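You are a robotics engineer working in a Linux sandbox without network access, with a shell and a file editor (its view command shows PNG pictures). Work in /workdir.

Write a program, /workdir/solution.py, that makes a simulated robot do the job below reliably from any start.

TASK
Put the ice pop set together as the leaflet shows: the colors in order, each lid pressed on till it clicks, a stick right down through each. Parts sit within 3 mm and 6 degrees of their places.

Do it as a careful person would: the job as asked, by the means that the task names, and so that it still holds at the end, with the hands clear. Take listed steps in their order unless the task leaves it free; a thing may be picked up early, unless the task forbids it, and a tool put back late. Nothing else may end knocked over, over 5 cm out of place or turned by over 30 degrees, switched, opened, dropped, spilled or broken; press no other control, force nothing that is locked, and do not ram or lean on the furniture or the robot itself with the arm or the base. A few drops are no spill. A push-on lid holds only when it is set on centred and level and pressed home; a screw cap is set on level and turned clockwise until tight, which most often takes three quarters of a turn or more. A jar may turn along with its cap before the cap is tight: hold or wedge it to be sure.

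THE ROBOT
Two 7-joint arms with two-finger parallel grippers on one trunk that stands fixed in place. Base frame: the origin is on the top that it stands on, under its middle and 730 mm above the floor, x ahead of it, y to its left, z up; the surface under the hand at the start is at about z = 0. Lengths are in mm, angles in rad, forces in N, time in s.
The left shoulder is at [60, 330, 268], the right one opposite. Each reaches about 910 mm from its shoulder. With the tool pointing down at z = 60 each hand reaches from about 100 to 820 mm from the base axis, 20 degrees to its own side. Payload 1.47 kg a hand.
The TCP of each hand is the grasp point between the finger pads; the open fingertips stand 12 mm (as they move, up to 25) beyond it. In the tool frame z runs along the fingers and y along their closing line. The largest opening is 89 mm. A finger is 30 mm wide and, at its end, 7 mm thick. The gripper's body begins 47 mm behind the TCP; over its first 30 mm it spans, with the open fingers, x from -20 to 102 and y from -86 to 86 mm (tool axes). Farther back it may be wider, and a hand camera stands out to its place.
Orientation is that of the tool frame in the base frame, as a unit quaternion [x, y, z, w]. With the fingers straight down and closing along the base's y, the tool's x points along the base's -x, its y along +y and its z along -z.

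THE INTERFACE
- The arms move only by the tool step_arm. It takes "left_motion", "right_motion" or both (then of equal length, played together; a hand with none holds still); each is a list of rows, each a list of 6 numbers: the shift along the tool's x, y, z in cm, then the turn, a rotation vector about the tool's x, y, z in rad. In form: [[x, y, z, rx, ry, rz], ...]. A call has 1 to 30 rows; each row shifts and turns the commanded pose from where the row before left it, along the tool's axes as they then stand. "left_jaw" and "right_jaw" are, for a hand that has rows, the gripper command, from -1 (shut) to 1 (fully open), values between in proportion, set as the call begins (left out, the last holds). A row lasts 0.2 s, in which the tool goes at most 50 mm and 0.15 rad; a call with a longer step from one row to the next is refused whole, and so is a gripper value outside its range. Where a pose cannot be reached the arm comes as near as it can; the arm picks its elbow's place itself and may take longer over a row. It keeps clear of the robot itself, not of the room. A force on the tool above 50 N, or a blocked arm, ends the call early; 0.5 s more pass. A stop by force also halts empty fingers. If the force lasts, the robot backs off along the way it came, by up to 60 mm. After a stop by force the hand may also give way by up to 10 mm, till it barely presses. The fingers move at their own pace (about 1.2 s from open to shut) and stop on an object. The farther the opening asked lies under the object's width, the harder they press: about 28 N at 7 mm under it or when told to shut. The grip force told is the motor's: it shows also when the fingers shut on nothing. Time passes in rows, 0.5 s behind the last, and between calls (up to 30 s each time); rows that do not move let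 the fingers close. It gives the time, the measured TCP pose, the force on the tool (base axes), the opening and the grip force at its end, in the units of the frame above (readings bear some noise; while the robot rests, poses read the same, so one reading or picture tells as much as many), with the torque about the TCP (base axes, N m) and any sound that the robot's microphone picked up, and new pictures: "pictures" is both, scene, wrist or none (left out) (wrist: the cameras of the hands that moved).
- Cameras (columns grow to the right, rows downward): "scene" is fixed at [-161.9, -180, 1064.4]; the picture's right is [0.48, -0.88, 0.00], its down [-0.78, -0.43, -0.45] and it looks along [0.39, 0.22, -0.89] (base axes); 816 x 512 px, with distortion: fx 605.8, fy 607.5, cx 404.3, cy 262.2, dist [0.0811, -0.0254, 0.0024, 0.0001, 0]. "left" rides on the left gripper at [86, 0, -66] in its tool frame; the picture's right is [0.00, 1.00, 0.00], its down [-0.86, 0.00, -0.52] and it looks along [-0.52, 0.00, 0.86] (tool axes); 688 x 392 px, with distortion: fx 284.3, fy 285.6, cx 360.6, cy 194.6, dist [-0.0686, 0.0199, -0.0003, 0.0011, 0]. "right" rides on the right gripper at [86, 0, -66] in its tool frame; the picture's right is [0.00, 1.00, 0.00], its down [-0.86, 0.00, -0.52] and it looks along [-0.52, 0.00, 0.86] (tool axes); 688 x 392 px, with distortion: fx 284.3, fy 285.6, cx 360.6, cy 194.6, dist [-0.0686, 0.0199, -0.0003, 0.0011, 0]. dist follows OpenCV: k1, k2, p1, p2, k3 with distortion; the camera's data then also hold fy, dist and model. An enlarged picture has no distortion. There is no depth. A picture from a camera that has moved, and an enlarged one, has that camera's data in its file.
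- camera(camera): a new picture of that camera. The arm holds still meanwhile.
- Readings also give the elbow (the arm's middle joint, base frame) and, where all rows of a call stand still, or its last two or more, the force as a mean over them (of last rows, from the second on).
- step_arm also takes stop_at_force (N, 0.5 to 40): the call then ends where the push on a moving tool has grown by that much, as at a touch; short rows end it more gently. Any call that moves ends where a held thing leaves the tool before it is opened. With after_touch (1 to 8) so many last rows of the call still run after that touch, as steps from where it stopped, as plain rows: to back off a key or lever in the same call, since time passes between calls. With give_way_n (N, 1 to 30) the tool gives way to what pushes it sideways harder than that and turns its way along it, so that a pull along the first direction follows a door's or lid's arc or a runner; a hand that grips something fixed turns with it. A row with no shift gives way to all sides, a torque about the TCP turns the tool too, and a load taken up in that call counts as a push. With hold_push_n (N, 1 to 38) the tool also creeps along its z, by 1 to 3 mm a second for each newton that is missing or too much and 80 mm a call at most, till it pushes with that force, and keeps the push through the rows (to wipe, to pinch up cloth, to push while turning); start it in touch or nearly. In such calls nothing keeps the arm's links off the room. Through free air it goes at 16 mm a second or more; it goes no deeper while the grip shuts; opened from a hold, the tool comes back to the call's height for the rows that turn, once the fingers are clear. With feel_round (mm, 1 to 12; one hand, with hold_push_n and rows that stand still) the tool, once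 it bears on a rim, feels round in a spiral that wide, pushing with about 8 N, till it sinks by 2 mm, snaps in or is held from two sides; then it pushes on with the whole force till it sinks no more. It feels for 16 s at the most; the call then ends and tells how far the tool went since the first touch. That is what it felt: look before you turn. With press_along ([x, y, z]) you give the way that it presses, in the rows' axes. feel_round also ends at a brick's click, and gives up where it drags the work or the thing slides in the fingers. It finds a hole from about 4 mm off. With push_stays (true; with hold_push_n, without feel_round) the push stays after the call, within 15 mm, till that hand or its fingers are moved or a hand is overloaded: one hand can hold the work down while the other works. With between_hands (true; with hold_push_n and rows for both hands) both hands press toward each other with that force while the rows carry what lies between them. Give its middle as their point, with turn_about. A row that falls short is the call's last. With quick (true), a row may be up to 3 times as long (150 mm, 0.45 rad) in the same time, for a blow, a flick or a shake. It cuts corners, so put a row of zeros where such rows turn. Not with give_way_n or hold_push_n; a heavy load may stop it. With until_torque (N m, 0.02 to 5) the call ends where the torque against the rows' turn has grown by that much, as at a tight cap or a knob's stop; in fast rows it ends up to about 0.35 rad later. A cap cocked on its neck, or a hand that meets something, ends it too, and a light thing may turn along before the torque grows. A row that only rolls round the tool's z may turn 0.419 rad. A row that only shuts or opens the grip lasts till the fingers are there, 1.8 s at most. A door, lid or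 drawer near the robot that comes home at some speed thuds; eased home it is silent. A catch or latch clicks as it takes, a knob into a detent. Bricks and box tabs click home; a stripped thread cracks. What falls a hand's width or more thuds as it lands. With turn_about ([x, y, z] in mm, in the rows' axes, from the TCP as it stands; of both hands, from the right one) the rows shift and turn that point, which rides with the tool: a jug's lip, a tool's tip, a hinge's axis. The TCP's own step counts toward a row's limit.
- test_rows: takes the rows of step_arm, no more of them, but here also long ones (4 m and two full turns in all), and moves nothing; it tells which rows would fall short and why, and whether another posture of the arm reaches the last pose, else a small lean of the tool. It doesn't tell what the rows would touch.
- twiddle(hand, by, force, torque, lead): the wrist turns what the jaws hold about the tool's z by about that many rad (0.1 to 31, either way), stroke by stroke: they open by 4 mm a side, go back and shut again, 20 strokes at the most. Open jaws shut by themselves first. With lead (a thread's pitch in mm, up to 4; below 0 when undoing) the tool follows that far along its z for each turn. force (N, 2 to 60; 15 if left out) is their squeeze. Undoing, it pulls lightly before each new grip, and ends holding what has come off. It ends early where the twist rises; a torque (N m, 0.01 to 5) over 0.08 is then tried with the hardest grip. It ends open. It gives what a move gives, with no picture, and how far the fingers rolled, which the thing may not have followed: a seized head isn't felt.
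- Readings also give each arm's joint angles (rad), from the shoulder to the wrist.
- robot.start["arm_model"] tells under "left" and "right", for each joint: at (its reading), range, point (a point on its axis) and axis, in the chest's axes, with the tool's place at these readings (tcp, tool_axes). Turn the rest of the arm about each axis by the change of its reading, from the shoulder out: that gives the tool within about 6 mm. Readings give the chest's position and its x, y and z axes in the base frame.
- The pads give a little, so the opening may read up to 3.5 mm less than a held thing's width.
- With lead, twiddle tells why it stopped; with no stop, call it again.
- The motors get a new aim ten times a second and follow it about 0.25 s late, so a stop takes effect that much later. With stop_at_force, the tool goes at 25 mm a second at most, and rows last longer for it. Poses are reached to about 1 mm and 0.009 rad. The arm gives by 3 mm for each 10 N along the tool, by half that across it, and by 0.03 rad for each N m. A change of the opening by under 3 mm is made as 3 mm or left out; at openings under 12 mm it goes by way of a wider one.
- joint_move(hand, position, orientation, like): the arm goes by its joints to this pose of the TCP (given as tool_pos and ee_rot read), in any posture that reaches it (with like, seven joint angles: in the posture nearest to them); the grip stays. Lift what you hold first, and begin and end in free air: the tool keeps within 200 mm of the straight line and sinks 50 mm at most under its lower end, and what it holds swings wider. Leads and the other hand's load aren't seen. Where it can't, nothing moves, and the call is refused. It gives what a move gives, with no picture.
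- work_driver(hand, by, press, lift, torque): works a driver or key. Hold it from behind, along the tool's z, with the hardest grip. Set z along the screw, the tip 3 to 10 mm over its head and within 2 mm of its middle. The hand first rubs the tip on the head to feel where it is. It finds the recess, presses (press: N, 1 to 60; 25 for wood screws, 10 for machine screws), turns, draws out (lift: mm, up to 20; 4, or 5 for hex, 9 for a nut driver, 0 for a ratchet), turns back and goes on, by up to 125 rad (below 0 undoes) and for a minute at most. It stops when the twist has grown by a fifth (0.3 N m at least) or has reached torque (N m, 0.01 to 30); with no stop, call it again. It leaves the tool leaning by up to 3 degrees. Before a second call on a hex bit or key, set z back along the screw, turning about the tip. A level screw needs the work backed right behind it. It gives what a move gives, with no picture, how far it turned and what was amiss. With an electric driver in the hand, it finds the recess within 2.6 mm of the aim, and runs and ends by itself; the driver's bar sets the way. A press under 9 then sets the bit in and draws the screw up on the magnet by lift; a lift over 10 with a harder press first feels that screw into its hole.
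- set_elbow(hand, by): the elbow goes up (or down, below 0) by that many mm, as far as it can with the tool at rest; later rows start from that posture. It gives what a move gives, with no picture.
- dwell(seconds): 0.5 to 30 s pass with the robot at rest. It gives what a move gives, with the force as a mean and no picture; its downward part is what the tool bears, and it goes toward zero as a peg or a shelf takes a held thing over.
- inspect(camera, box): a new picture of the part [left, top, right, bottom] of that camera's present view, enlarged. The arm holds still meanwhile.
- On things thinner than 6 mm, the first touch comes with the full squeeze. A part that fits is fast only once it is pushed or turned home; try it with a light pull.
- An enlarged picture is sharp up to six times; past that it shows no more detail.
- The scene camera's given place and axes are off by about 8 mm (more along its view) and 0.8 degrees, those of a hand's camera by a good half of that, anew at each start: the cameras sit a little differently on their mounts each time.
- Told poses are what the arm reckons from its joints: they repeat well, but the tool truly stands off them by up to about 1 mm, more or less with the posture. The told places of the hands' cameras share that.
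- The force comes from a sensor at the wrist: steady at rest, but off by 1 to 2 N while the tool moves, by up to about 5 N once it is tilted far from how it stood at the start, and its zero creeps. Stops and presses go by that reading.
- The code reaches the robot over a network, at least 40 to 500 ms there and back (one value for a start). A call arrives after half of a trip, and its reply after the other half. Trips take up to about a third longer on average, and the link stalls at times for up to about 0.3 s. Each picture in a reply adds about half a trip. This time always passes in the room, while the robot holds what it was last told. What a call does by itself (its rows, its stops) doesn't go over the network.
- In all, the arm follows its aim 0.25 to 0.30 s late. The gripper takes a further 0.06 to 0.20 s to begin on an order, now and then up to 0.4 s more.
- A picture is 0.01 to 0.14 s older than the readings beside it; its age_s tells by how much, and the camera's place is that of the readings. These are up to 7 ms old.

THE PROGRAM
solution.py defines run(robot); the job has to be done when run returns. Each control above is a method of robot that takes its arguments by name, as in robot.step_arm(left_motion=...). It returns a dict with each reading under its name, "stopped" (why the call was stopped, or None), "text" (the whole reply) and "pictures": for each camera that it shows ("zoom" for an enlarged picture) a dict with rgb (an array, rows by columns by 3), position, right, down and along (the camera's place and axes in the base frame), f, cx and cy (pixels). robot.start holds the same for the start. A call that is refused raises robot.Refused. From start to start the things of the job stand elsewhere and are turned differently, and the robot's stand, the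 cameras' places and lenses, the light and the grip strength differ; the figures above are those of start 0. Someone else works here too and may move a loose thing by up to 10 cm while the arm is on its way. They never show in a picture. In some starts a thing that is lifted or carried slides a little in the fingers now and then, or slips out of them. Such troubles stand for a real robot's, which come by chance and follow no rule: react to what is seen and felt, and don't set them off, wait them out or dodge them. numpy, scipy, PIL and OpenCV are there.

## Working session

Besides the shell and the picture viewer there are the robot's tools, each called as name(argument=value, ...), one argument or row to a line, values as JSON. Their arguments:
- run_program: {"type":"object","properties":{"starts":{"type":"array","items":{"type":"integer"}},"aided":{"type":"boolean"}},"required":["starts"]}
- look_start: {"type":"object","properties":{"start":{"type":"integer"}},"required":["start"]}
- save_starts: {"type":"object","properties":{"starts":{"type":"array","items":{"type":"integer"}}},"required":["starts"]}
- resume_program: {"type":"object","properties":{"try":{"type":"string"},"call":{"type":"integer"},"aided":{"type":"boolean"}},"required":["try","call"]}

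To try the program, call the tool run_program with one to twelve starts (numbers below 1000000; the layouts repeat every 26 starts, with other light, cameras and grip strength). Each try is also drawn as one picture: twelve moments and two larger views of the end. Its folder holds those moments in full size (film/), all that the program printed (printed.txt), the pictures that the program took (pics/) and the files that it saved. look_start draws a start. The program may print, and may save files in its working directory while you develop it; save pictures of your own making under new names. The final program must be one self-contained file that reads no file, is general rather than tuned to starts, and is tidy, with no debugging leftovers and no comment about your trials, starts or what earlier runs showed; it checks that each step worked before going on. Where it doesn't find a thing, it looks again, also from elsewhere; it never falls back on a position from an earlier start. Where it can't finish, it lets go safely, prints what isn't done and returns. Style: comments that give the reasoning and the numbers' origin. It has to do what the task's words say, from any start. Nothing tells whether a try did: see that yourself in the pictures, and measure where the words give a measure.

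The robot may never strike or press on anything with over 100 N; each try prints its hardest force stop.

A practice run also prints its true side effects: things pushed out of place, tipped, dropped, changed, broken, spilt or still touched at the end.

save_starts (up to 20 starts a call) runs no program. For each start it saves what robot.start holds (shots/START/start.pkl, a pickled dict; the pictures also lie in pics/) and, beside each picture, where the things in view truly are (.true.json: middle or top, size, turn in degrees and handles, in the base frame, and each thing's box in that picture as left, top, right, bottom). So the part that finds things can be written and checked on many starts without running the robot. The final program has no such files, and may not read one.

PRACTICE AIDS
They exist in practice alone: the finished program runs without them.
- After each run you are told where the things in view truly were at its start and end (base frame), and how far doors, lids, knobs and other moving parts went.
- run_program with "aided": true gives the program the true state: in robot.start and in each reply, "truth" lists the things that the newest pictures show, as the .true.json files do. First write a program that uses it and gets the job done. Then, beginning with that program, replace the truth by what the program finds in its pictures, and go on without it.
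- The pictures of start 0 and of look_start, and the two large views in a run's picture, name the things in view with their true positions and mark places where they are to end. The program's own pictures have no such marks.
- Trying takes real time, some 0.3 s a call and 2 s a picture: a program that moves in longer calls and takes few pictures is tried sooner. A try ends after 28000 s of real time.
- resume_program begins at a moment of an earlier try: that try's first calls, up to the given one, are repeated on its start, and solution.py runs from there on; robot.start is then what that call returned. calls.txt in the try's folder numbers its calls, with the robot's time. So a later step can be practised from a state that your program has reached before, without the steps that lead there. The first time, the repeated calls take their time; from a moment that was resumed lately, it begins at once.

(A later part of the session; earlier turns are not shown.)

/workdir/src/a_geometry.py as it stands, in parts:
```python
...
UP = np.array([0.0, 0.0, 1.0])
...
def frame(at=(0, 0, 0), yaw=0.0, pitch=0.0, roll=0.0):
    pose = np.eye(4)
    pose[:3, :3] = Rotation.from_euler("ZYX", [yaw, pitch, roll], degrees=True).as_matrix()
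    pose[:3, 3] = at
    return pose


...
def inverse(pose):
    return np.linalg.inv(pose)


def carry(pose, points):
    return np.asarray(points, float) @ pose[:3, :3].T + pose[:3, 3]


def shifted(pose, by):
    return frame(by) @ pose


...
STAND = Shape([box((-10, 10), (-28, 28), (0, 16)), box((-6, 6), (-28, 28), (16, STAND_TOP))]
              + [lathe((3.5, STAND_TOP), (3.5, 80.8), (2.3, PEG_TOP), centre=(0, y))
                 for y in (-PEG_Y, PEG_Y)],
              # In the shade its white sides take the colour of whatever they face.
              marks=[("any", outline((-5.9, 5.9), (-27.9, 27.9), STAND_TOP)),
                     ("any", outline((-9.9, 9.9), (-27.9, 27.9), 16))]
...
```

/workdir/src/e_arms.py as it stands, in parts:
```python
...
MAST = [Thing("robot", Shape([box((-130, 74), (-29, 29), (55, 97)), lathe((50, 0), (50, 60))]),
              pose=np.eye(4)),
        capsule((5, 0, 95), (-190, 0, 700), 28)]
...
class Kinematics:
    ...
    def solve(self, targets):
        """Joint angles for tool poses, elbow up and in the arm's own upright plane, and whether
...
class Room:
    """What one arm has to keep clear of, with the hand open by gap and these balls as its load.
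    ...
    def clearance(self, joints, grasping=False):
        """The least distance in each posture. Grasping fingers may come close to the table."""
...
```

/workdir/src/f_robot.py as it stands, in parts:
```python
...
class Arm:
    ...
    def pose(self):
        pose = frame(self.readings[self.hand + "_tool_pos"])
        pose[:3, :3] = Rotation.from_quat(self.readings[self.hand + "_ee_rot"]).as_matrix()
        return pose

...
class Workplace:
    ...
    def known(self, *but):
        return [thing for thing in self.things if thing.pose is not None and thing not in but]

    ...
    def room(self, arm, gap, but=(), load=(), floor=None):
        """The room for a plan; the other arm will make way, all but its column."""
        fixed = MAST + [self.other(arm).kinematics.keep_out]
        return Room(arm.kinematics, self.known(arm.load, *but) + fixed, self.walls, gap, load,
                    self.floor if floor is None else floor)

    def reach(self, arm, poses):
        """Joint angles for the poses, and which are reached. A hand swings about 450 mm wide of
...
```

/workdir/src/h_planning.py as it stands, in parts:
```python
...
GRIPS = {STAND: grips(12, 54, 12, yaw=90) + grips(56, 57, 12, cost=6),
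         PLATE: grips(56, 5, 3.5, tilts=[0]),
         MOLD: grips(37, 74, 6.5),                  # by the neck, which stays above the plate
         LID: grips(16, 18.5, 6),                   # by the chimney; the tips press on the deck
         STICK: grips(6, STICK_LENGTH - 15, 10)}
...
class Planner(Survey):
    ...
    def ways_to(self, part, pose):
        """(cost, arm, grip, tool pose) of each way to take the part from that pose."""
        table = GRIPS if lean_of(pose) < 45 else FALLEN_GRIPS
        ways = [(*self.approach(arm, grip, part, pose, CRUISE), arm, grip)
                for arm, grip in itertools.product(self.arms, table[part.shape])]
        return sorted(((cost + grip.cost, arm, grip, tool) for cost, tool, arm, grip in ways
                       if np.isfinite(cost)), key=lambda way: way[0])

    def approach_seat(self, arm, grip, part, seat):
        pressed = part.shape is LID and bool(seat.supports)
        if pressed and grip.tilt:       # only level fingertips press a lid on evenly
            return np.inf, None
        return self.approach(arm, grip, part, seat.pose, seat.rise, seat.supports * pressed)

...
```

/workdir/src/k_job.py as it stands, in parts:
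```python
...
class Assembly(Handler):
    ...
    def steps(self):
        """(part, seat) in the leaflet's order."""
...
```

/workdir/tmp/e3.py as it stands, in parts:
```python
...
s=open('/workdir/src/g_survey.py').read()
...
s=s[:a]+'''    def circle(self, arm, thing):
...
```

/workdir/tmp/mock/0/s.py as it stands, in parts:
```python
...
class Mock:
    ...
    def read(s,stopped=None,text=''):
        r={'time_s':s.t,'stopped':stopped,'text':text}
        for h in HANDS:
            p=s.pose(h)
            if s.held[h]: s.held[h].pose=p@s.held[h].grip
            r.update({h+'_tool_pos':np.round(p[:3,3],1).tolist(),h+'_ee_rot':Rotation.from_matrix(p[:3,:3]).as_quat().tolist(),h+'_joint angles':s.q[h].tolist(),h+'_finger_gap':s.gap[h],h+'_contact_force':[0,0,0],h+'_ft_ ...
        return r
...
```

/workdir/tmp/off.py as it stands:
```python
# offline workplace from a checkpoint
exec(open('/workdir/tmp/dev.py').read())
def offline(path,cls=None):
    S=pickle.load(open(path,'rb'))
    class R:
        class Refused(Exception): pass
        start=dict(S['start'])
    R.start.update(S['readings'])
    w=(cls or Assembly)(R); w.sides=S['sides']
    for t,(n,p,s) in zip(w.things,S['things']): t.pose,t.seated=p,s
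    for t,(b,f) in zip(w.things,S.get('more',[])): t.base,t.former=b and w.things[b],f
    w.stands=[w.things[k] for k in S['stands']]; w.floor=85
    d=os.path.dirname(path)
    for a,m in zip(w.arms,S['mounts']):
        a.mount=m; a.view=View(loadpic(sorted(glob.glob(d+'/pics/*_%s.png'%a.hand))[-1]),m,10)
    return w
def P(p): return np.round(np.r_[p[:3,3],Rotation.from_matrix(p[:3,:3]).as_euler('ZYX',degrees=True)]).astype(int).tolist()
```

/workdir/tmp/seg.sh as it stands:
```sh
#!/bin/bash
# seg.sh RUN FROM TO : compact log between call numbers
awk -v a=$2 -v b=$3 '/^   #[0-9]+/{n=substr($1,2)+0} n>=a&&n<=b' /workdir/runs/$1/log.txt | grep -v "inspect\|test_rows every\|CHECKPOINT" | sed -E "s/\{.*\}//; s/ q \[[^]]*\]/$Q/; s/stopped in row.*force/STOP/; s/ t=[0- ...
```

run_program(
  starts=[3,4,5,6],
)

```text
start 3: the program ran to its end; ended at 951 s after 685 calls; force stops 0; side effects: none; picture: runs/027_start3/film.png
truly, at the start (base frame, mm): drip tray middle [307.0, -136.0, 9.0], turned -46.0 degrees; end stand middle [309.0, 113.0, 41.0], turned -120.0 degrees; rack plate middle [359.0, -41.0, 5.0], turned -44.0 degrees; red pop mold middle [107.0, 199.0, 40.0], turned -131.0 degrees; wooden stick middle [541.0, -204.0, 73.0], turned -30.0 degrees; orange pop mold middle [181.0, -179.0, 40.0], turned 131.0 degrees; wooden stick middle [572.0, -222.0, 73.0], turned -30.0 degrees; yellow pop mold middle [222.0, 150.0, 40.0], turned 76.0 degrees; wooden stick middle [604.0, -240.0, 73.0], turned -30.0 degrees; green pop mold middle [64.0, -181.0, 40.0], turned -167.0 degrees; wooden stick middle [635.0, -258.0, 73.0], turned -30.0 degrees; purple pop mold middle [143.0, 63.0, 40.0], turned 52.0 degrees; wooden stick middle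 [666.0, -276.0, 73.0], turned -30.0 degrees; red mold lid middle [406.0, -328.0, 12.0], turned -55.0 degrees; orange mold lid middle [398.0, -526.0, 12.0], turned -26.0 degrees; yellow mold lid middle [459.0, -389.0, 12.0], turned -58.0 degrees
truly, at the end (base frame, mm): drip tray middle [308.0, -136.0, 9.0], turned -46.0 degrees; end stand middle [405.0, -235.0, 45.0], turned -46.0 degrees; end stand middle [212.0, -37.0, 45.0], turned -46.0 degrees; rack plate middle [309.0, -136.0, 77.0], turned -46.0 degrees; red pop mold middle [239.0, -65.0, 60.0], turned -117.0 degrees; wooden stick middle [380.0, -208.0, 92.0], turned -18.0 degrees; orange pop mold middle [274.0, -100.0, 60.0], turned 158.0 degrees; wooden stick middle [344.0, -174.0, 92.0], turned -63.0 degrees; yellow pop mold middle [310.0, -136.0, 60.0], turned -30.0 degrees; wooden stick middle [310.0, -136.0, 92.0], turned -46.0 degrees; green pop mold middle [344.0, -173.0, 60.0], turned 92.0 degrees; wooden stick middle [274.0, -100.0, 92.0], turned -31.0 degrees; purple pop mold middle [381.0, -207.0, 60.0], turned -27.0 degrees; wooden stick middle [240.0, -66.0, 92.0], turned -16.0 degrees; red mold lid middle [239.0, -65.0, 103.0], turned -36.0 degrees; orange mold lid middle [274.0, -100.0, 103.0], turned 65.0 degrees

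start 4: the program ran to its end; ended at 1092 s after 739 calls; force stops 0; side effects: none; picture: runs/027_start4/film.png
truly, at the start (base frame, mm): drip tray middle [307.0, 155.0, 9.0], turned -97.0 degrees; end stand middle [285.0, 488.0, 41.0], turned -124.0 degrees; end stand middle [383.0, 409.0, 41.0], turned -165.0 degrees; rack plate middle [419.0, 161.0, 5.0], turned 90.0 degrees; red pop mold middle [174.0, 251.0, 40.0], turned 16.0 degrees; wooden stick middle [556.0, -58.0, 73.0], turned -129.0 degrees; orange pop mold middle [183.0, 21.0, 40.0], turned -113.0 degrees; wooden stick middle [533.0, -86.0, 73.0], turned -129.0 degrees; yellow pop mold middle [145.0, 537.0, 40.0], turned -63.0 degrees; wooden stick middle [510.0, -114.0, 73.0], turned -129.0 degrees; green pop mold middle [265.0, 552.0, 40.0], turned -90.0 degrees; wooden stick middle [487.0, -142.0, 73.0], turned -129.0 degrees; purple pop mold middle [457.0, 548.0, 40.0], turned 44.0 degrees; wooden stick middle [464.0, -170.0, 73.0], turned -129.0 degrees; red mold lid middle [382.0, -107.0, 12.0], turned -110.0 degrees; yellow mold lid middle [236.0, -138.0, 12.0], turned -125.0 degrees
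truly, at the end (base frame, mm): drip tray middle [306.0, 155.0, 9.0], turned -97.0 degrees; end stand middle [323.0, 291.0, 45.0], turned 83.0 degrees; end stand middle [290.0, 17.0, 45.0], turned 83.0 degrees; rack plate middle [307.0, 154.0, 77.0], turned 83.0 degrees; red pop mold middle [320.0, 252.0, 60.0], turned 67.0 degrees; wooden stick middle [555.0, -56.0, 73.0], turned -130.0 degrees; orange pop mold middle [313.0, 205.0, 60.0], turned -116.0 degrees; wooden stick middle [362.0, 120.0, 52.0], turned 73.0 degrees; yellow pop mold middle [306.0, 155.0, 60.0], turned 127.0 degrees; wooden stick middle [306.0, 154.0, 92.0], turned -113.0 degrees; green pop mold middle [300.0, 105.0, 60.0], turned 172.0 degrees; wooden stick middle [312.0, 204.0, 92.0], turned -113.0 degrees; purple pop mold middle [296.0, 55.0, 60.0], turned -23.0 degrees; wooden stick middle [321.0, 252.0, 91.0], turned 20.0 degrees; red mold lid middle [320.0, 252.0, 103.0], turned -58.0 degrees; orange mold lid middle [313.0, 205.0, 103.0], turned -89.0 degrees
solution.py:1344: UserWarning: Gimbal lock detected. Setting third angle to zero since it is not possible to uniquely determine all angles.
  self.identify(views, [thing for thing in things if thing.pose is None])
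 in assemble
    self.move(*step)
    ~~~~~~~~~^^^^^^^
  File "solution.py", line 1907, in move
    plan = self.route(part, seat)
  File "solution.py", line 1605, in route
    raise Blocked(f"no hand can take the {part.name} to its place")
<run_path>.Blocked: no hand can take the stick to its place

start 5: the program ran to its end; ended at 1090 s after 756 calls; force stops 0; side effects: none; picture: runs/027_start5/film.png
truly, at the start (base frame, mm): drip tray middle [304.0, -42.0, 9.0], turned -92.0 degrees; end stand middle [341.0, 195.0, 41.0], turned -10.0 degrees; end stand middle [317.0, 330.0, 41.0], turned -154.0 degrees; rack plate middle [445.0, -35.0, 5.0], turned 87.0 degrees; red pop mold middle [226.0, 176.0, 40.0], turned -177.0 degrees; wooden stick middle [418.0, -234.0, 73.0], turned -92.0 degrees; orange pop mold middle [179.0, -108.0, 40.0], turned 147.0 degrees; wooden stick middle [417.0, -270.0, 73.0], turned -92.0 degrees; yellow pop mold middle [92.0, 74.0, 40.0], turned 0.0 degrees; wooden stick middle [415.0, -305.0, 73.0], turned -92.0 degrees; green pop mold middle [95.0, 216.0, 40.0], turned 56.0 degrees; wooden stick middle [414.0, -341.0, 73.0], turned -92.0 degrees; purple pop mold middle [163.0, 33.0, 40.0], turned 60.0 degrees; wooden stick middle [412.0, -377.0, 73.0], turned -92.0 degrees; red mold lid middle [320.0, -318.0, 12.0], turned -107.0 degrees; orange mold lid middle [232.0, -483.0, 12.0], turned -6.0 degrees
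truly, at the end (base frame, mm): drip tray middle [304.0, -42.0, 9.0], turned -92.0 degrees; end stand middle [299.0, -180.0, 45.0], turned 88.0 degrees; end stand middle [309.0, 95.0, 45.0], turned 88.0 degrees; rack plate middle [304.0, -43.0, 77.0], turned 88.0 degrees; red pop mold middle [310.0, 56.0, 60.0], turned -167.0 degrees; wooden stick middle [301.0, -143.0, 92.0], turned -75.0 degrees; orange pop mold middle [308.0, 6.0, 60.0], turned 132.0 degrees; wooden stick middle [301.0, -95.0, 92.0], turned -70.0 degrees; yellow pop mold middle [304.0, -42.0, 60.0], turned -4.0 degrees; wooden stick middle [305.0, -41.0, 92.0], turned -74.0 degrees; green pop mold middle [300.0, -94.0, 60.0], turned 42.0 degrees; wooden stick middle [308.0, 6.0, 92.0], turned -75.0 degrees; purple pop mold middle [301.0, -142.0, 60.0], turned 62.0 degrees; wooden stick middle [310.0, 56.0, 92.0], turned -78.0 degrees; red mold lid middle [310.0, 56.0, 103.0], turned -117.0 degrees; orange mold lid middle [308.0, 6.0, 103.0], turned 127.0 degrees

start 6: the program ran to its end; ended at 193 s after 91 calls; force stops 0; side effects: none; picture: runs/027_start6/film.png
truly, at the start (base frame, mm): drip tray middle [244.0, -138.0, 9.0], turned -50.0 degrees; end stand middle [-118.0, 86.0, 41.0], turned 8.0 degrees; end stand middle [54.0, -137.0, 41.0], turned 163.0 degrees; rack plate middle [358.0, -60.0, 5.0], turned -34.0 degrees; red pop mold middle [212.0, 104.0, 40.0], turned -100.0 degrees; wooden stick middle [506.0, -227.0, 73.0], turned -28.0 degrees; orange pop mold middle [223.0, -337.0, 40.0], turned 158.0 degrees; wooden stick middle [538.0, -245.0, 73.0], turned -28.0 degrees; yellow pop mold middle [89.0, 74.0, 40.0], turned 80.0 degrees; wooden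 stick middle [570.0, -262.0, 73.0], turned -28.0 degrees; green pop mold middle [128.0, -240.0, 40.0], turned -59.0 degrees; wooden stick middle [601.0, -279.0, 73.0], turned -28.0 degrees; purple pop mold middle [92.0, 196.0, 40.0], turned 8.0 degrees; wooden stick middle [633.0, -296.0, 73.0], turned -28.0 degrees; red mold lid middle [469.0, -372.0, 12.0], turned -43.0 degrees; orange mold lid middle [317.0, -541.0, 12.0], turned 121.0 degrees
truly, at the end (base frame, mm): drip tray middle [244.0, -138.0, 9.0], turned -50.0 degrees; end stand middle [-118.0, 86.0, 41.0], turned 8.0 degrees; end stand middle [54.0, -137.0, 41.0], turned 163.0 degrees; rack plate middle [358.0, -60.0, 5.0], turned -34.0 degrees; red pop mold middle [212.0, 104.0, 40.0], turned -100.0 degrees; wooden stick middle [506.0, -227.0, 73.0], turned -28.0 degrees; orange pop mold middle [223.0, -337.0, 40.0], turned 158.0 degrees; wooden stick middle [538.0, -245.0, 73.0], turned -28.0 degrees; yellow pop mold middle [89.0, 74.0, 40.0], turned 80.0 degrees; wooden stick middle [570.0, -262.0, 73.0], turned -28.0 degrees; green pop mold middle [128.0, -240.0, 40.0], turned -59.0 degrees; wooden stick middle [601.0, -279.0, 73.0], turned -28.0 degrees; purple pop mold middle [92.0, 196.0, 40.0], turned 8.0 degrees; wooden stick middle [633.0, -296.0, 73.0], turned -28.0 degrees; red mold lid middle [469.0, -372.0, 12.0], turned -43.0 degrees; orange mold lid middle [317.0, -541.0, 12.0], turned 121.0 degrees
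 in assemble
    self.move(*step)
    ~~~~~~~~~^^^^^^^
  File "solution.py", line 1907, in move
    plan = self.route(part, seat)
  File "solution.py", line 1605, in route
    raise Blocked(f"no hand can take the {part.name} to its place")
<run_path>.Blocked: no hand can take the stand to its place
```

```bash
cd /workdir; python tmp/sm.py 027_
```

```text
027_start3:  cal:plate 4 0.98 cal:plate 4 0.98 survey#69 a<15 a> rP< rM<-30 oM<15 yM> gM>-30 pM> rL> oL> yL> gL< pL> i> i> i> [#597 stick misfit] i> i>
  SEEN right 4 tra(0.0 0.0 s0.99) rac(0.9 1.2 s0.95) red(1.2 0.6 s0.84) ora(0.1 0.9 s0.78) yel(1.2 1.6 s0.95) gre(2.1 -0.0 s0.87) pur(2.6 2.5 s0.82)
  low: id stand 0.43/0.64
   t 918.6 cpu 74
027_start4:  cal:plate 4 0.98 cal:plate 4 0.98 survey#64 a< a< rP> rM<-30 oM> [#204 orange mold missing] oM<37~ oM> yM<-15 gM< pM< rL> oL<-30~ oL< yL< gL> pL> i< i> i> i> [#718 stick DROP] [#718 stick DROP]
  END #739 <run_path>.Blocked: no hand can take the stick to its place
  low: id stand 0.44/0.34; id stick 0.41/0.27
   t 1091.9 cpu 71
027_start5:  cal:plate 4 1.00 cal:plate 4 0.99 survey#66 a>15 a< rP> rM>? [#172 right hand cannot get down to red mold] rM> oM< yM> gM<-30 pM< rL< oL> yL<30~ yL< gL>-30~ gL< pL> i> i> i> i> i>
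  SEEN right 4 tra(0.0 0.0 s0.86) rac(0.5 0.4 s0.60) red(1.0 2.4 s0.48) ora(1.7 2.7 s0.52) yel(-1.1 0.4 s0.52) gre(1.6 -1.9 s0.60) pur(0.2 0.5 s0.66)
  low: #433 yellow lid 0.38; #694 stick 0.46
   t 1064.5 cpu 75
027_start6:  cal:plate 4 1.00 cal:plate 4 1.00 survey#91
  END #91 <run_path>.Blocked: no hand can take the stand to its place
  low: id stand 0.42/0.50; id stand 0.43/0.64; id stand 0.42/0.58
   t 192.8 cpu 52
```

View /workdir/runs/027_start4/film.png

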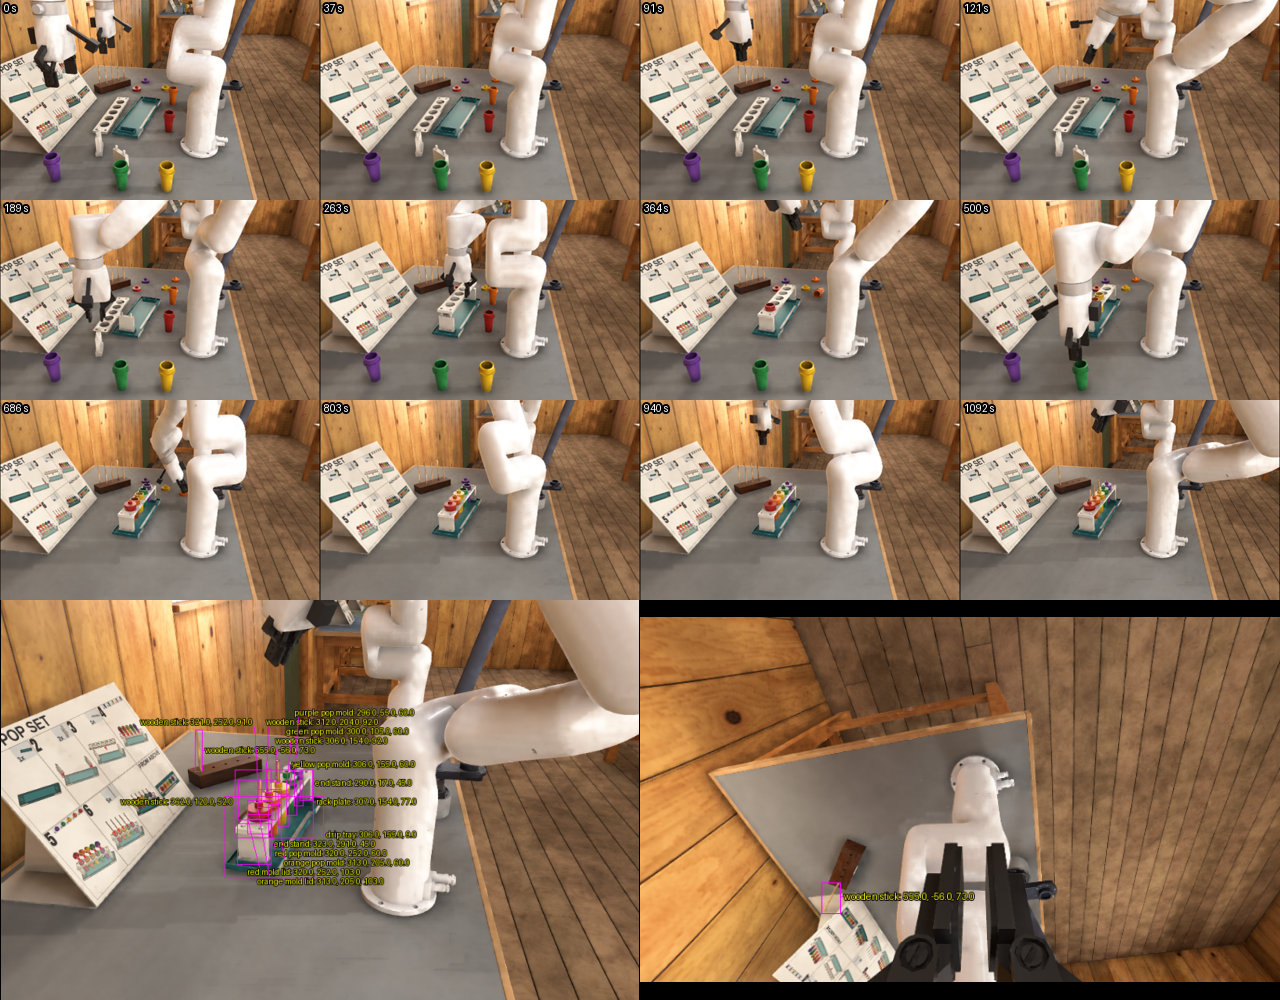

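```bash
cd /workdir && W=230 tmp/seg.sh runs/027_start4 696 740
```

```text
awk: fatal: cannot open file `/workdir/runs/runs/027_start4/log.txt' for reading: No such file or directory
```

```bash
cd /workdir && W=230 tmp/seg.sh 027_start4 696 740
```

```text
#696 joint r [305.6 153.3 285.7] F [-0.5 0.2 -0.6] gap 6
#698 step_ r [306.1 153.1 268.3] F [-0.4 0.1 -0.7] gap 6
measure stick share 0.98 pose [305.6 153.5 132.9 68 0.1 0.1] change [0 0 0 0 -0.2 0] <113>
#700 step_ r [305.1 153.5 255] F [-0.1 0.4 -0.6] gap 6
#701 step_ r [305.8 154.5 159.2] F [-0.6 0.2 0.1] gap 6  STOP on the tool changed by as much as
#702 step_ r [306 154.3 159.2] F [-0.4 0.4 -0.1] gap 6  STOP on the tool changed by as much as
touch stick off [0.37 1.07 -0.18]
#703 step_ r [305.9 154.3 159.2] F [-0.8 0.3 -0.6] gap 16.1
#704 step_ r [306.1 154 219.1] F [-0.5 0.4 -0.6] gap 16.1
measure stick share 1.00 pose [306.4 154.4 24 68 0 -0.1] change [-0.4 0.3 0 0 0 -0.1] <114>
placed stick off seat [1.2 0 0 29.5 0 -0.1] in tray [-0.6 -1 24 165 0 -0.1]
PLAN stick right tilt 0 width 6 cost 0.19  [532.3 -85.3 139.7 50.5 0 180] [299.5 104 158.7 67.1 0 -180]
#706 step_ r [306.1 154 218.9] F [-0.5 0.3 -0.7] gap 22.1
vantage stick [0 0 0] 0.50 37.53
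#707 joint r [532 -84.6 200.6] F [-0.6 0.4 -0.6] gap 22.1
measure stick share 1.00 pose [531.3 -83.4 5 50.5 -0.1 0.1] change [0.6 1.9 0 0 -0.1 0.1] <115>
#710 joint r [531.1 -84 200.1] F [-0.5 0.3 -0.6] gap 22.1
#712 step_ r [531.8 -83.2 170.9] F [-0.8 0.4 -0.4] gap 22.1
measure stick share 0.99 pose [531.3 -83.4 5 50.5 -0.2 0] change [-0.4 0 0 0 -0.1 0] <116>
#714 step_ r [530.4 -84.3 139.2] F [-0.5 0.3 -0.4] gap 22.1
#715 step_ r [530.5 -84.3 139.4] F [-0.6 0.3 -0.3] gap 6
#716 step_ r [530.8 -84.2 240.2] F [-0.5 0.7 -0.6] gap 6
measure stick share 1.00 pose [530.9 -83.7 105.8 50.5 0.1 0.1] change [0 0 0 0 -0.4 0.1] <117>
vantage green lid [0 0 0] 0.85 35.28
#718 joint r [299.8 103.8 284.2] F [-0.2 0.3 -0.7] gap 0  stopped (right hand): the held thing left the tool; the commanded pose is n ['heard: thud']
TROUBLE in place the stick slipped out of the hand
TROUBLE the stick slipped out of the hand
#719 step_ r [300.3 103.6 284.4] F [-0.4 0.3 -0.7] gap 9.9
#720 step_ r [300.3 103.6 284.4] F [-0.2 0.2 -0.6] gap 9.9
#721 joint l [-248.4 592.4 297.5] F [1.2 -0.4 -0.1] gap 16.1
#722 joint l [-146.7 405.3 540.2] F [0.9 0 -0.2] gap 16.1
#723 joint r [266.4 42.1 344.9] F [-0.4 0.4 -0.4] gap 9.9
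#724 joint r [163.2 56.5 375.2] F [-0.5 0.1 -0.4] gap 9.9
#726 camera right
#727 joint r [260.2 16.4 374.9] F [-0.6 0.4 -0.5] gap 9.9
#729 camera right
#730 joint r [419.9 -286.7 430.6] F [-0.3 0.1 -0.4] gap 9.9
#731 joint r [268.7 -547.2 486.5] F [-0.5 0.3 -0.3] gap 9.9
#732 joint r [21.7 -546.1 539.9] F [-0.4 0.3 -0.5] gap 9.9
#733 joint l [-36.2 581.1 446] F [0.9 -0.2 -0.2] gap 16.1
#734 joint l [191.2 586.8 335.5] F [0.8 -0.2 -0.2] gap 16.1
#735 joint l [321.7 407.7 356.9] F [1.5 0 0.2] gap 16.1
#736 joint l [285 199.6 375] F [0.9 0.1 -0.3] gap 16.1
#737 step_ l [285 199.7 375] F [0.9 0.2 0] gap 9.9
#739 camera left
identify stick 0.41 0.27 [404.5 113.7 3 149.8 90 0]
Traceback (most recent call last):
File "solution.py" line 2061 in run
w.assemble()
~~~~~~~~~~^^
File "solution.py" line 1958 in assemble
self.move(*step)
~~~~~~~~~^^^^^^^
File "solution.py" line 1907 in move
plan = self.route(part seat)
File "solution.py" line 1605 in route
raise Blocked(f"no hand can take the  to its place")
<run_path>.Blocked: no hand can take the stick to its place
```

```bash
cd /workdir && for r in 027_start5 027_start3; do echo $r; grep -E "^(placed|touch|SEEN)" runs/$r/log.txt | sed 's/, / /g' | cut -c1-170; done
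```

```text
027_start5
touch stand off [0.34 -0.5 0.25]
placed stand off seat [0.4 0.8 -0.0 0.5 0.0 -0.0] in tray [-137.6 0.8 4.0 0.5 0.0 -0.0]
touch stand off [-0.68 -0.16 0.46]
placed stand off seat [0.0 -0.5 0.0 0.5 -0.0 0.0] in tray [138.0 -0.5 4.0 0.5 -0.0 0.0]
touch rack plate off [-0.49 -0.03 -0.24]
placed rack plate off seat [-0.8 -0.7 0.0 -180.0 0.0 0.0] in tray [1.2 2.0 72.0 180.0 0.0 0.0]
touch red mold off [0.34 0.13 -0.15]
placed red mold off seat [-0.2 -0.1 0.0 105.0 -0.0 0.0] in tray [-98.5 2.1 20.0 105.0 0.0 -0.0]
touch orange mold off [0.75 -0.85 0.36]
placed orange mold off seat [-0.1 0.7 0.0 75.6 0.0 0.0] in tray [-50.9 2.5 20.0 75.2 0.0 -0.0]
touch yellow mold off [0.45 0.69 -0.62]
placed yellow mold off seat [-0.7 0.2 0.0 89.4 0.0 0.0] in tray [0.5 2.3 20.0 89.7 0.0 -0.0]
touch green mold off [0.54 -0.16 1.54]
placed green mold off seat [0.2 0.3 -0.0 75.9 -0.0 0.0] in tray [49.6 0.6 20.0 75.8 0.0 -0.0]
touch purple mold off [0.11 -0.33 0.16]
placed purple mold off seat [0.8 -0.1 -0.0 90.6 -0.0 0.0] in tray [100.2 1.2 20.0 90.2 0.0 -0.0]
touch red lid off [0.47 -0.5 2.13]
placed red lid off seat [2.8 0.2 0.0 -15.1 -0.0 0.0] in tray [-101.2 3.3 91.0 89.9 0.0 -0.0]
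touch orange lid off [-0.05 0.43 1.61]
placed orange lid off seat [0.9 -0.9 0.0 150.1 0.0 -0.0] in tray [-47.5 4.5 91.0 -134.6 0.0 0.0]
touch yellow lid off [-0.13 -0.19 -0.43]
placed yellow lid off seat [0.5 -0.1 0.0 44.7 -0.0 0.0] in tray [259.0 -2.9 0.0 136.8 0.0 -0.0]
touch yellow lid off [0.26 -0.66 1.8]
placed yellow lid off seat [-0.4 -0.0 -0.0 -0.2 -0.0 0.0] in tray [-1.2 0.7 91.0 89.5 0.0 -0.0]
touch green lid off [0.37 0.12 0.23]
placed green lid off seat [-0.5 0.1 0.0 -15.0 0.0 -0.0] in tray [54.5 -161.6 0.0 77.1 0.0 -0.0]
touch green lid off [0.58 0.23 1.87]
placed green lid off seat [0.0 0.9 0.0 -14.6 -0.0 0.0] in tray [49.3 0.1 91.0 61.2 0.0 -0.0]
touch purple lid off [0.51 -0.14 1.7]
placed purple lid off seat [0.8 -1.1 0.0 105.1 0.0 -0.0] in tray [102.9 2.8 91.0 -164.7 0.0 0.0]
touch stick off [0.57 0.6 -0.21]
placed stick off seat [0.7 0.5 0.0 104.5 -0.1 -0.0] in tray [-98.5 4.8 24.0 -165.6 -0.1 -0.0]
touch stick off [0.75 0.56 0.15]
placed stick off seat [0.0 -0.8 0.0 -30.2 -0.1 0.1] in tray [-47.9 4.8 24.0 -164.8 -0.1 0.1]
touch stick off [0.76 0.24 -0.07]
placed stick off seat [-0.4 -0.0 -0.0 105.0 0.0 0.3] in tray [2.2 2.2 24.0 -165.6 0.0 0.3]
touch stick off [1.1 0.73 2.65]
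placed stick off seat [-2.7 2.8 0.0 135.2 0.0 0.5] in tray [48.9 1.2 24.0 -163.6 0.0 0.5]
touch stick off [0.54 1.8 1.45]
placed stick off seat [2.8 -0.7 0.0 14.5 -0.2 -0.1] in tray [100.3 2.7 24.0 -150.2 -0.2 -0.1]
SEEN right 4 tra(0.0 0.0 s0.86) rac(0.5 0.4 s0.60) red(1.0 2.4 s0.48) ora(1.7 2.7 s0.52) yel(-1.1 0.4 s0.52) gre(1.6 -1.9 s0.60) pur(0.2 0.5 s0.66)
027_start3
touch stand off [-0.21 -0.17 0.24]
placed stand off seat [0.0 -0.5 0.0 179.9 0.0 -0.0] in tray [-138.0 -0.5 4.0 179.9 0.0 -0.0]
touch stand off [0.06 0.19 0.2]
placed stand off seat [-0.1 0.7 0.0 179.8 -0.0 -0.0] in tray [137.9 0.7 4.0 179.8 -0.0 -0.0]
touch rack plate off [0.22 -0.71 0.96]
placed rack plate off seat [1.0 -0.3 0.0 -180.0 -0.0 0.0] in tray [0.1 0.1 72.0 -179.4 -0.0 -0.0]
touch red mold off [-0.54 -0.03 0.56]
placed red mold off seat [-0.6 -0.0 -0.0 60.2 -0.0 -0.0] in tray [-101.3 -0.2 20.0 60.7 0.0 0.0]
touch orange mold off [0.22 -0.04 1.57]
placed orange mold off seat [-0.9 0.1 -0.0 75.3 -0.0 -0.0] in tray [-50.4 -0.7 20.0 75.7 0.0 0.0]
touch yellow mold off [0.88 0.75 0.11]
placed yellow mold off seat [-0.8 0.5 -0.0 -74.8 -0.0 0.0] in tray [-0.6 -0.4 20.0 -74.9 0.0 -0.0]
touch green mold off [0.45 0.01 0.58]
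placed green mold off seat [0.4 0.3 0.0 -74.8 -0.0 0.0] in tray [50.6 -0.1 20.0 -74.8 0.0 -0.0]
touch purple mold off [0.11 0.41 0.2]
placed purple mold off seat [-0.0 0.4 -0.0 -29.8 -0.0 0.0] in tray [101.3 1.1 20.0 -30.1 0.0 -0.0]
touch red lid off [0.47 0.16 1.39]
placed red lid off seat [-0.1 0.4 -0.0 -0.1 -0.0 -0.0] in tray [-101.0 -0.6 91.0 60.6 0.0 0.0]
touch orange lid off [-0.03 0.43 1.45]
placed orange lid off seat [-1.5 0.3 -0.0 59.9 0.0 -0.0] in tray [-50.5 -3.0 91.0 135.6 -0.0 0.0]
touch yellow lid off [-0.02 -0.13 1.65]
placed yellow lid off seat [2.0 -1.2 -0.0 -179.5 -0.0 -0.0] in tray [-0.3 -2.8 91.0 105.6 -0.0 0.0]
touch green lid off [0.15 -0.54 1.73]
placed green lid off seat [-0.6 -0.1 0.0 149.9 -0.0 0.0] in tray [51.5 0.3 91.0 75.1 0.0 0.0]
touch purple lid off [0.55 0.36 1.56]
placed purple lid off seat [-0.3 0.2 0.0 45.0 -0.0 0.0] in tray [100.4 -0.2 91.0 15.0 0.0 0.0]
touch stick off [0.9 -1.12 -0.46]
placed stick off seat [0.1 -1.2 0.0 149.9 0.1 0.2] in tray [-98.9 -3.3 24.0 -149.5 0.1 0.2]
touch stick off [0.26 0.5 -0.01]
placed stick off seat [2.0 3.1 -0.0 59.7 -0.0 0.1] in tray [-53.4 -3.4 24.0 -164.6 -0.0 0.1]
touch stick off [-0.68 0.4 91.03]
touch stick off [-0.05 0.22 -0.05]
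placed stick off seat [0.2 -2.3 0.0 75.4 0.4 -0.2] in tray [3.1 0.2 24.0 -179.0 0.4 -0.2]
touch stick off [-1.12 -1.54 -0.18]
placed stick off seat [-2.4 -1.0 -0.0 90.0 0.3 0.4] in tray [51.2 -2.0 24.0 165.1 0.3 0.4]
touch stick off [0.75 0.43 -0.29]
placed stick off seat [0.7 -0.4 0.0 -165.0 -0.2 0.2] in tray [101.3 1.5 24.0 -150.1 -0.2 0.2]
SEEN right 4 tra(0.0 0.0 s0.99) rac(0.9 1.2 s0.95) red(1.2 0.6 s0.84) ora(0.1 0.9 s0.78) yel(1.2 1.6 s0.95) gre(2.1 -0.0 s0.87) pur(2.6 2.5 s0.82)
```

```bash
cd /workdir && cat > tmp/t6.py <<'E'
exec(open('/workdir/tmp/off.py').read())
w=offline(glob.glob('/workdir/runs/027_start6/cp_091.pkl')[0])
for t in w.things: print(t.name,P(t.pose),end='; ')
print(w.sides)
for a in w.arms: print(a.hand,a.joints)
w.stands.sort(key=lambda stand: carry(inverse(w.tray.pose), stand.middle)[0])
for part,seat in list(w.steps())[:2]:
  print('PART',P(part.pose))
  for c,arm,g,tool in w.ways_to(part,part.pose): print(round(c,1),arm.hand,g.width,g.tilt,P(tool),arm.kinematics.solve(tool)[0],w.approach_seat(arm,g,part,seat)[0])
part=[s for s in w.stands if s.pose[0,3]<0][0]
for arm in w.arms:
  for g in GRIPS[STAND]:
    for turn in (0,180):
        tool=part.pose@frame(yaw=turn)@g.tool
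        q,ok=w.reach(arm,[shifted(tool,h*UP) for h in (0,15,50,100)])
        if ok.any():
            r=w.room(arm,g.width+16,[part],floor=0.)
            nw=Room(arm.kinematics,w.known(part)+MAST,[],g.width+16)
            nm=Room(arm.kinematics,w.known(part),w.walls,g.width+16)
            print(arm.hand,g.width,g.tilt,turn,ok*1,q[0],r.clearance(q,True).astype(int),'nowall',nw.clearance(q,True).astype(int),'nomast',nm.clearance(q,True).astype(int))
E
python tmp/t6.py
```

```text
leaflet [431, -11, 0, 46, 30, 0]; tray [242, -138, 0, -50, 0, 0]; stick block [571, -262, 0, -28, 0, 0]; stick [507, -228, 5, -28, 0, 0]; stick [539, -245, 5, -28, 0, 0]; stick [571, -262, 5, -28, 0, 0]; stick [602, -279, 5, -28, 0, 0]; stick [634, -296, 5, -28, 0, 0]; rack plate [358, -59, 0, 146, 0, 0]; red mold [211, 106, 0, 0, 0, 0]; orange mold [223, -338, 0, 0, 0, 0]; yellow mold [87, 75, 0, 0, 0, 0]; green mold [127, -240, 0, 0, 0, 0]; purple mold [90, 197, 0, 0, 0, 0]; red lid [470, -371, 0, 0, 0, 0]; orange lid [317, -542, 0, 0, 0, 0]; yellow lid [400, -505, 0, 0, 0, 0]; green lid [416, -292, 0, 0, 0, 0]; purple lid [616, -443, 0, 0, 0, 0]; stand [53, -137, 0, 163, 0, 0]; stand [-120, 87, 0, 9, 0, 0]; [(array([0.71, 0.71, 0.  ]), np.float64(497.5377896555678), np.True_), (array([-0.71,  0.71,  0.  ]), np.float64(328.1591456622489), np.True_), (array([-0.71, -0.71,  0.  ]), np.float64(326.7583329475765), np.True_), (array([ 0.71, -0.71,  0.  ]), np.float64(907.078837990823), np.True_)]
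left [ 2.31 -0.22  0.09  1.25  0.02  2.1  -0.03]
right [-1.69 -0.63 -0.07  2.23  0.46  1.76 -1.96]
PART [-120, 87, 0, 9, 0, 0]
PART [53, -137, 0, 163, 0, 0]
17.5 right 12 15 [53, -138, 70, -107, -15, 180] [[ 1.54 -0.49  0.    2.97  0.09  0.91 -2.94]] 9.104511044671398
25.2 right 56 -15 [55, -138, 70, 163, 15, -180] [[ 1.81 -0.64  0.    3.08 -0.3   0.85 -0.82]] 0.68997304416909
25.9 right 56 15 [55, -138, 70, -17, -15, 180] [[ 1.81 -0.64  0.    3.08 -0.3   0.85  2.32]] 0.09545082389472337
left 12 0 0 [1 1 1 1] [ 2.21 -0.24  0.    2.83  0.    0.55  0.79] [ -1  -3  -8 -27] nowall [ -1  -3  -8 -13] nomast [ 40  30   1 -27]
left 12 0 180 [1 1 1 1] [ 2.21 -0.24  0.    2.83  0.    0.55 -2.35] [ -1  -3  -8 -27] nowall [ -1  -3  -8 -13] nomast [ 40  30   1 -27]
left 12 15 0 [1 1 1 1] [ 2.24 -0.32  0.    2.95 -0.53  0.39  1.3 ] [ 20   2 -32 -64] nowall [34 34 25 11] nomast [ 20   2 -32 -64]
left 12 15 180 [1 1 1 1] [ 2.11 -0.11  0.    2.66  0.23  0.81 -2.62] [-48 -52 -60 -71] nowall [-48 -52 -60 -71] nomast [40 40 40 19]
left 12 -15 0 [1 1 1 1] [ 2.11 -0.11  0.    2.65  0.23  0.81  0.52] [-48 -52 -60 -71] nowall [-48 -52 -60 -71] nomast [40 40 40 20]
left 12 -15 180 [1 1 1 1] [ 2.24 -0.33  0.    2.95 -0.53  0.39 -1.84] [ 20   2 -32 -64] nowall [34 34 34 40] nomast [ 20   2 -32 -64]
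left 12 30 0 [1 1 1 1] [ 2.32 -0.34  0.    2.98 -1.2   0.44  2.  ] [ 14  -7 -48 -85] nowall [34 34 35 24] nomast [ 14  -7 -48 -85]
left 12 30 180 [1 1 1 1] [ 2.01  0.08  0.    2.45  0.32  1.08 -2.77] [-73 -75 -77 -70] nowall [-73 -75 -77 -70] nomast [40 40 40 40]
left 12 -30 0 [1 1 1 1] [2.01 0.08 0.   2.45 0.32 1.08 0.37] [-73 -75 -77 -70] nowall [-73 -75 -77 -70] nomast [40 40 40 40]
left 12 -30 180 [1 1 1 1] [ 2.32 -0.35  0.    2.98 -1.2   0.44 -1.14] [ 14  -7 -49 -85] nowall [34 34 35 40] nomast [ 14  -7 -49 -85]
left 56 0 0 [1 1 1 1] [ 2.21 -0.24  0.    2.83  0.    0.55 -0.78] [ -3  -3  -8 -27] nowall [ -3  -3  -8 -13] nomast [ 40  30   1 -27]
left 56 0 180 [1 1 1 1] [ 2.21 -0.24  0.    2.83  0.    0.55  2.36] [ -3  -3  -8 -27] nowall [ -3  -3  -8 -13] nomast [ 40  30   1 -27]
left 56 15 0 [1 1 1 1] [ 2.18 -0.32  0.    2.95  0.53  0.38 -1.29] [ -8  -8 -28 -58] nowall [-8 -8 -7 -4] nomast [ 22   4 -28 -58]
left 56 15 180 [1 1 1 1] [ 2.3  -0.11  0.    2.66 -0.23  0.81  2.63] [-2  6 15  8] nowall [-2  6 15  8] nomast [40 40 40 16]
left 56 -15 0 [1 1 1 1] [ 2.3  -0.11  0.    2.66 -0.23  0.81 -0.51] [-2  6 15  8] nowall [-2  6 15  8] nomast [40 40 40 16]
left 56 -15 180 [1 1 1 1] [ 2.18 -0.32  0.    2.95  0.53  0.38  1.85] [ -8  -8 -28 -58] nowall [-8 -8 -7 -4] nomast [ 22   4 -28 -58]
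left 56 30 0 [1 1 1 1] [ 2.1  -0.34  0.    2.98  1.21  0.43 -1.99] [ -2  -2 -40 -71] nowall [-2  8  8  0] nomast [ 18  -2 -40 -71]
left 56 30 180 [1 1 1 1] [ 2.4   0.07  0.    2.46 -0.32  1.08  2.77] [-4  4 15 35] nowall [-4  4 15 35] nomast [40 40 40 40]
left 56 -30 0 [1 1 1 1] [ 2.4   0.07  0.    2.46 -0.32  1.08 -0.37] [-4  4 15 35] nowall [-4  4 15 35] nomast [40 40 40 40]
left 56 -30 180 [1 1 1 1] [ 2.1  -0.34  0.    2.97  1.21  0.43  1.15] [ -2  -2 -40 -71] nowall [-2  8  8  0] nomast [ 18  -2 -40 -71]
right 12 0 0 [1 1 1 1] [ 1.98  0.21  0.    2.3  -0.    0.63 -2.89] [-75 -78 -85 -85] nowall [-75 -78 -85 -85] nomast [40 40 40 40]
right 12 0 180 [1 1 1 1] [ 1.98  0.21  0.    2.3  -0.    0.63  0.25] [-75 -78 -85 -85] nowall [-75 -78 -85 -85] nomast [40 40 40 40]
right 12 15 0 [1 1 1 1] [ 1.95  0.35  0.    2.04  0.07  1.01 -2.96] [-79 -79 -77 -67] nowall [-79 -79 -77 -67] nomast [40 40 40 40]
right 12 15 180 [1 1 1 1] [ 1.97  0.12  0.    2.51 -0.25  0.26  0.48] [-68 -68 -66 -71] nowall [-68 -68 -66 -71] nomast [40 40 40 40]
right 12 -15 0 [1 1 1 1] [ 1.97  0.12  0.    2.51 -0.25  0.26 -2.66] [-68 -68 -66 -71] nowall [-68 -68 -66 -71] nomast [40 40 40 40]
right 12 -15 180 [1 1 1 1] [1.95 0.35 0.   2.04 0.07 1.01 0.18] [-79 -79 -77 -67] nowall [-79 -79 -77 -67] nomast [40 40 40 40]
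right 12 30 0 [1 1 1 1] [ 1.93  0.56  0.    1.72  0.1   1.37 -2.99] [-65 -64 -59 -48] nowall [-65 -64 -59 -48] nomast [40 40 40 40]
right 12 30 180 [1 1 1 1] [ 1.84  0.13  0.    2.49 -1.65  0.06  1.75] [-72 -60 -59 -68] nowall [-72 -60 -59 -68] nomast [40 40 40 40]
right 12 -30 0 [1 1 1 1] [ 1.84  0.13  0.    2.49 -1.65  0.06 -1.39] [-72 -60 -59 -68] nowall [-72 -60 -59 -68] nomast [40 40 40 40]
right 12 -30 180 [1 1 1 1] [1.93 0.56 0.   1.72 0.1  1.37 0.16] [-65 -64 -59 -48] nowall [-65 -64 -59 -48] nomast [40 40 40 40]
right 56 0 0 [1 1 1 1] [ 1.98  0.21  0.    2.3  -0.    0.63 -1.32] [-75 -78 -85 -85] nowall [-75 -78 -85 -85] nomast [40 40 40 40]
right 56 0 180 [1 1 1 1] [ 1.98  0.21  0.    2.3  -0.    0.63  1.83] [-75 -78 -85 -85] nowall [-75 -78 -85 -85] nomast [40 40 40 40]
right 56 15 0 [1 1 1 1] [ 1.9   0.19  0.    2.33  0.45  0.62 -1.76] [-83 -81 -72 -56] nowall [-83 -81 -72 -56] nomast [40 40 40 40]
right 56 15 180 [1 1 1 1] [ 2.07  0.26  0.    2.21 -0.35  0.8   2.17] [-77 -77 -73 -65] nowall [-77 -77 -73 -65] nomast [40 40 40 40]
right 56 -15 0 [1 1 1 1] [ 2.07  0.26  0.    2.21 -0.35  0.8  -0.97] [-77 -77 -73 -65] nowall [-77 -77 -73 -65] nomast [40 40 40 40]
right 56 -15 180 [1 1 1 1] [1.9  0.19 0.   2.33 0.45 0.62 1.38] [-83 -81 -72 -56] nowall [-83 -81 -72 -56] nomast [40 40 40 40]
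right 56 30 0 [1 1 1 1] [ 1.79  0.22  0.    2.31  0.82  0.75 -2.15] [-50 -46 -36 -18] nowall [-50 -46 -36 -18] nomast [40 40 40 40]
right 56 30 180 [1 1 1 1] [ 2.18  0.36  0.    2.08 -0.55  1.03  2.4 ] [-39 -39 -46 -53] nowall [-39 -39 -46 -53] nomast [40 40 40 40]
right 56 -30 0 [1 1 1 1] [ 2.18  0.36  0.    2.08 -0.55  1.03 -0.75] [-39 -39 -46 -53] nowall [-39 -39 -46 -53] nomast [40 40 40 40]
right 56 -30 180 [1 1 1 1] [1.79 0.22 0.   2.31 0.82 0.75 0.99] [-50 -46 -36 -18] nowall [-50 -46 -36 -18] nomast [40 40 40 40]
```

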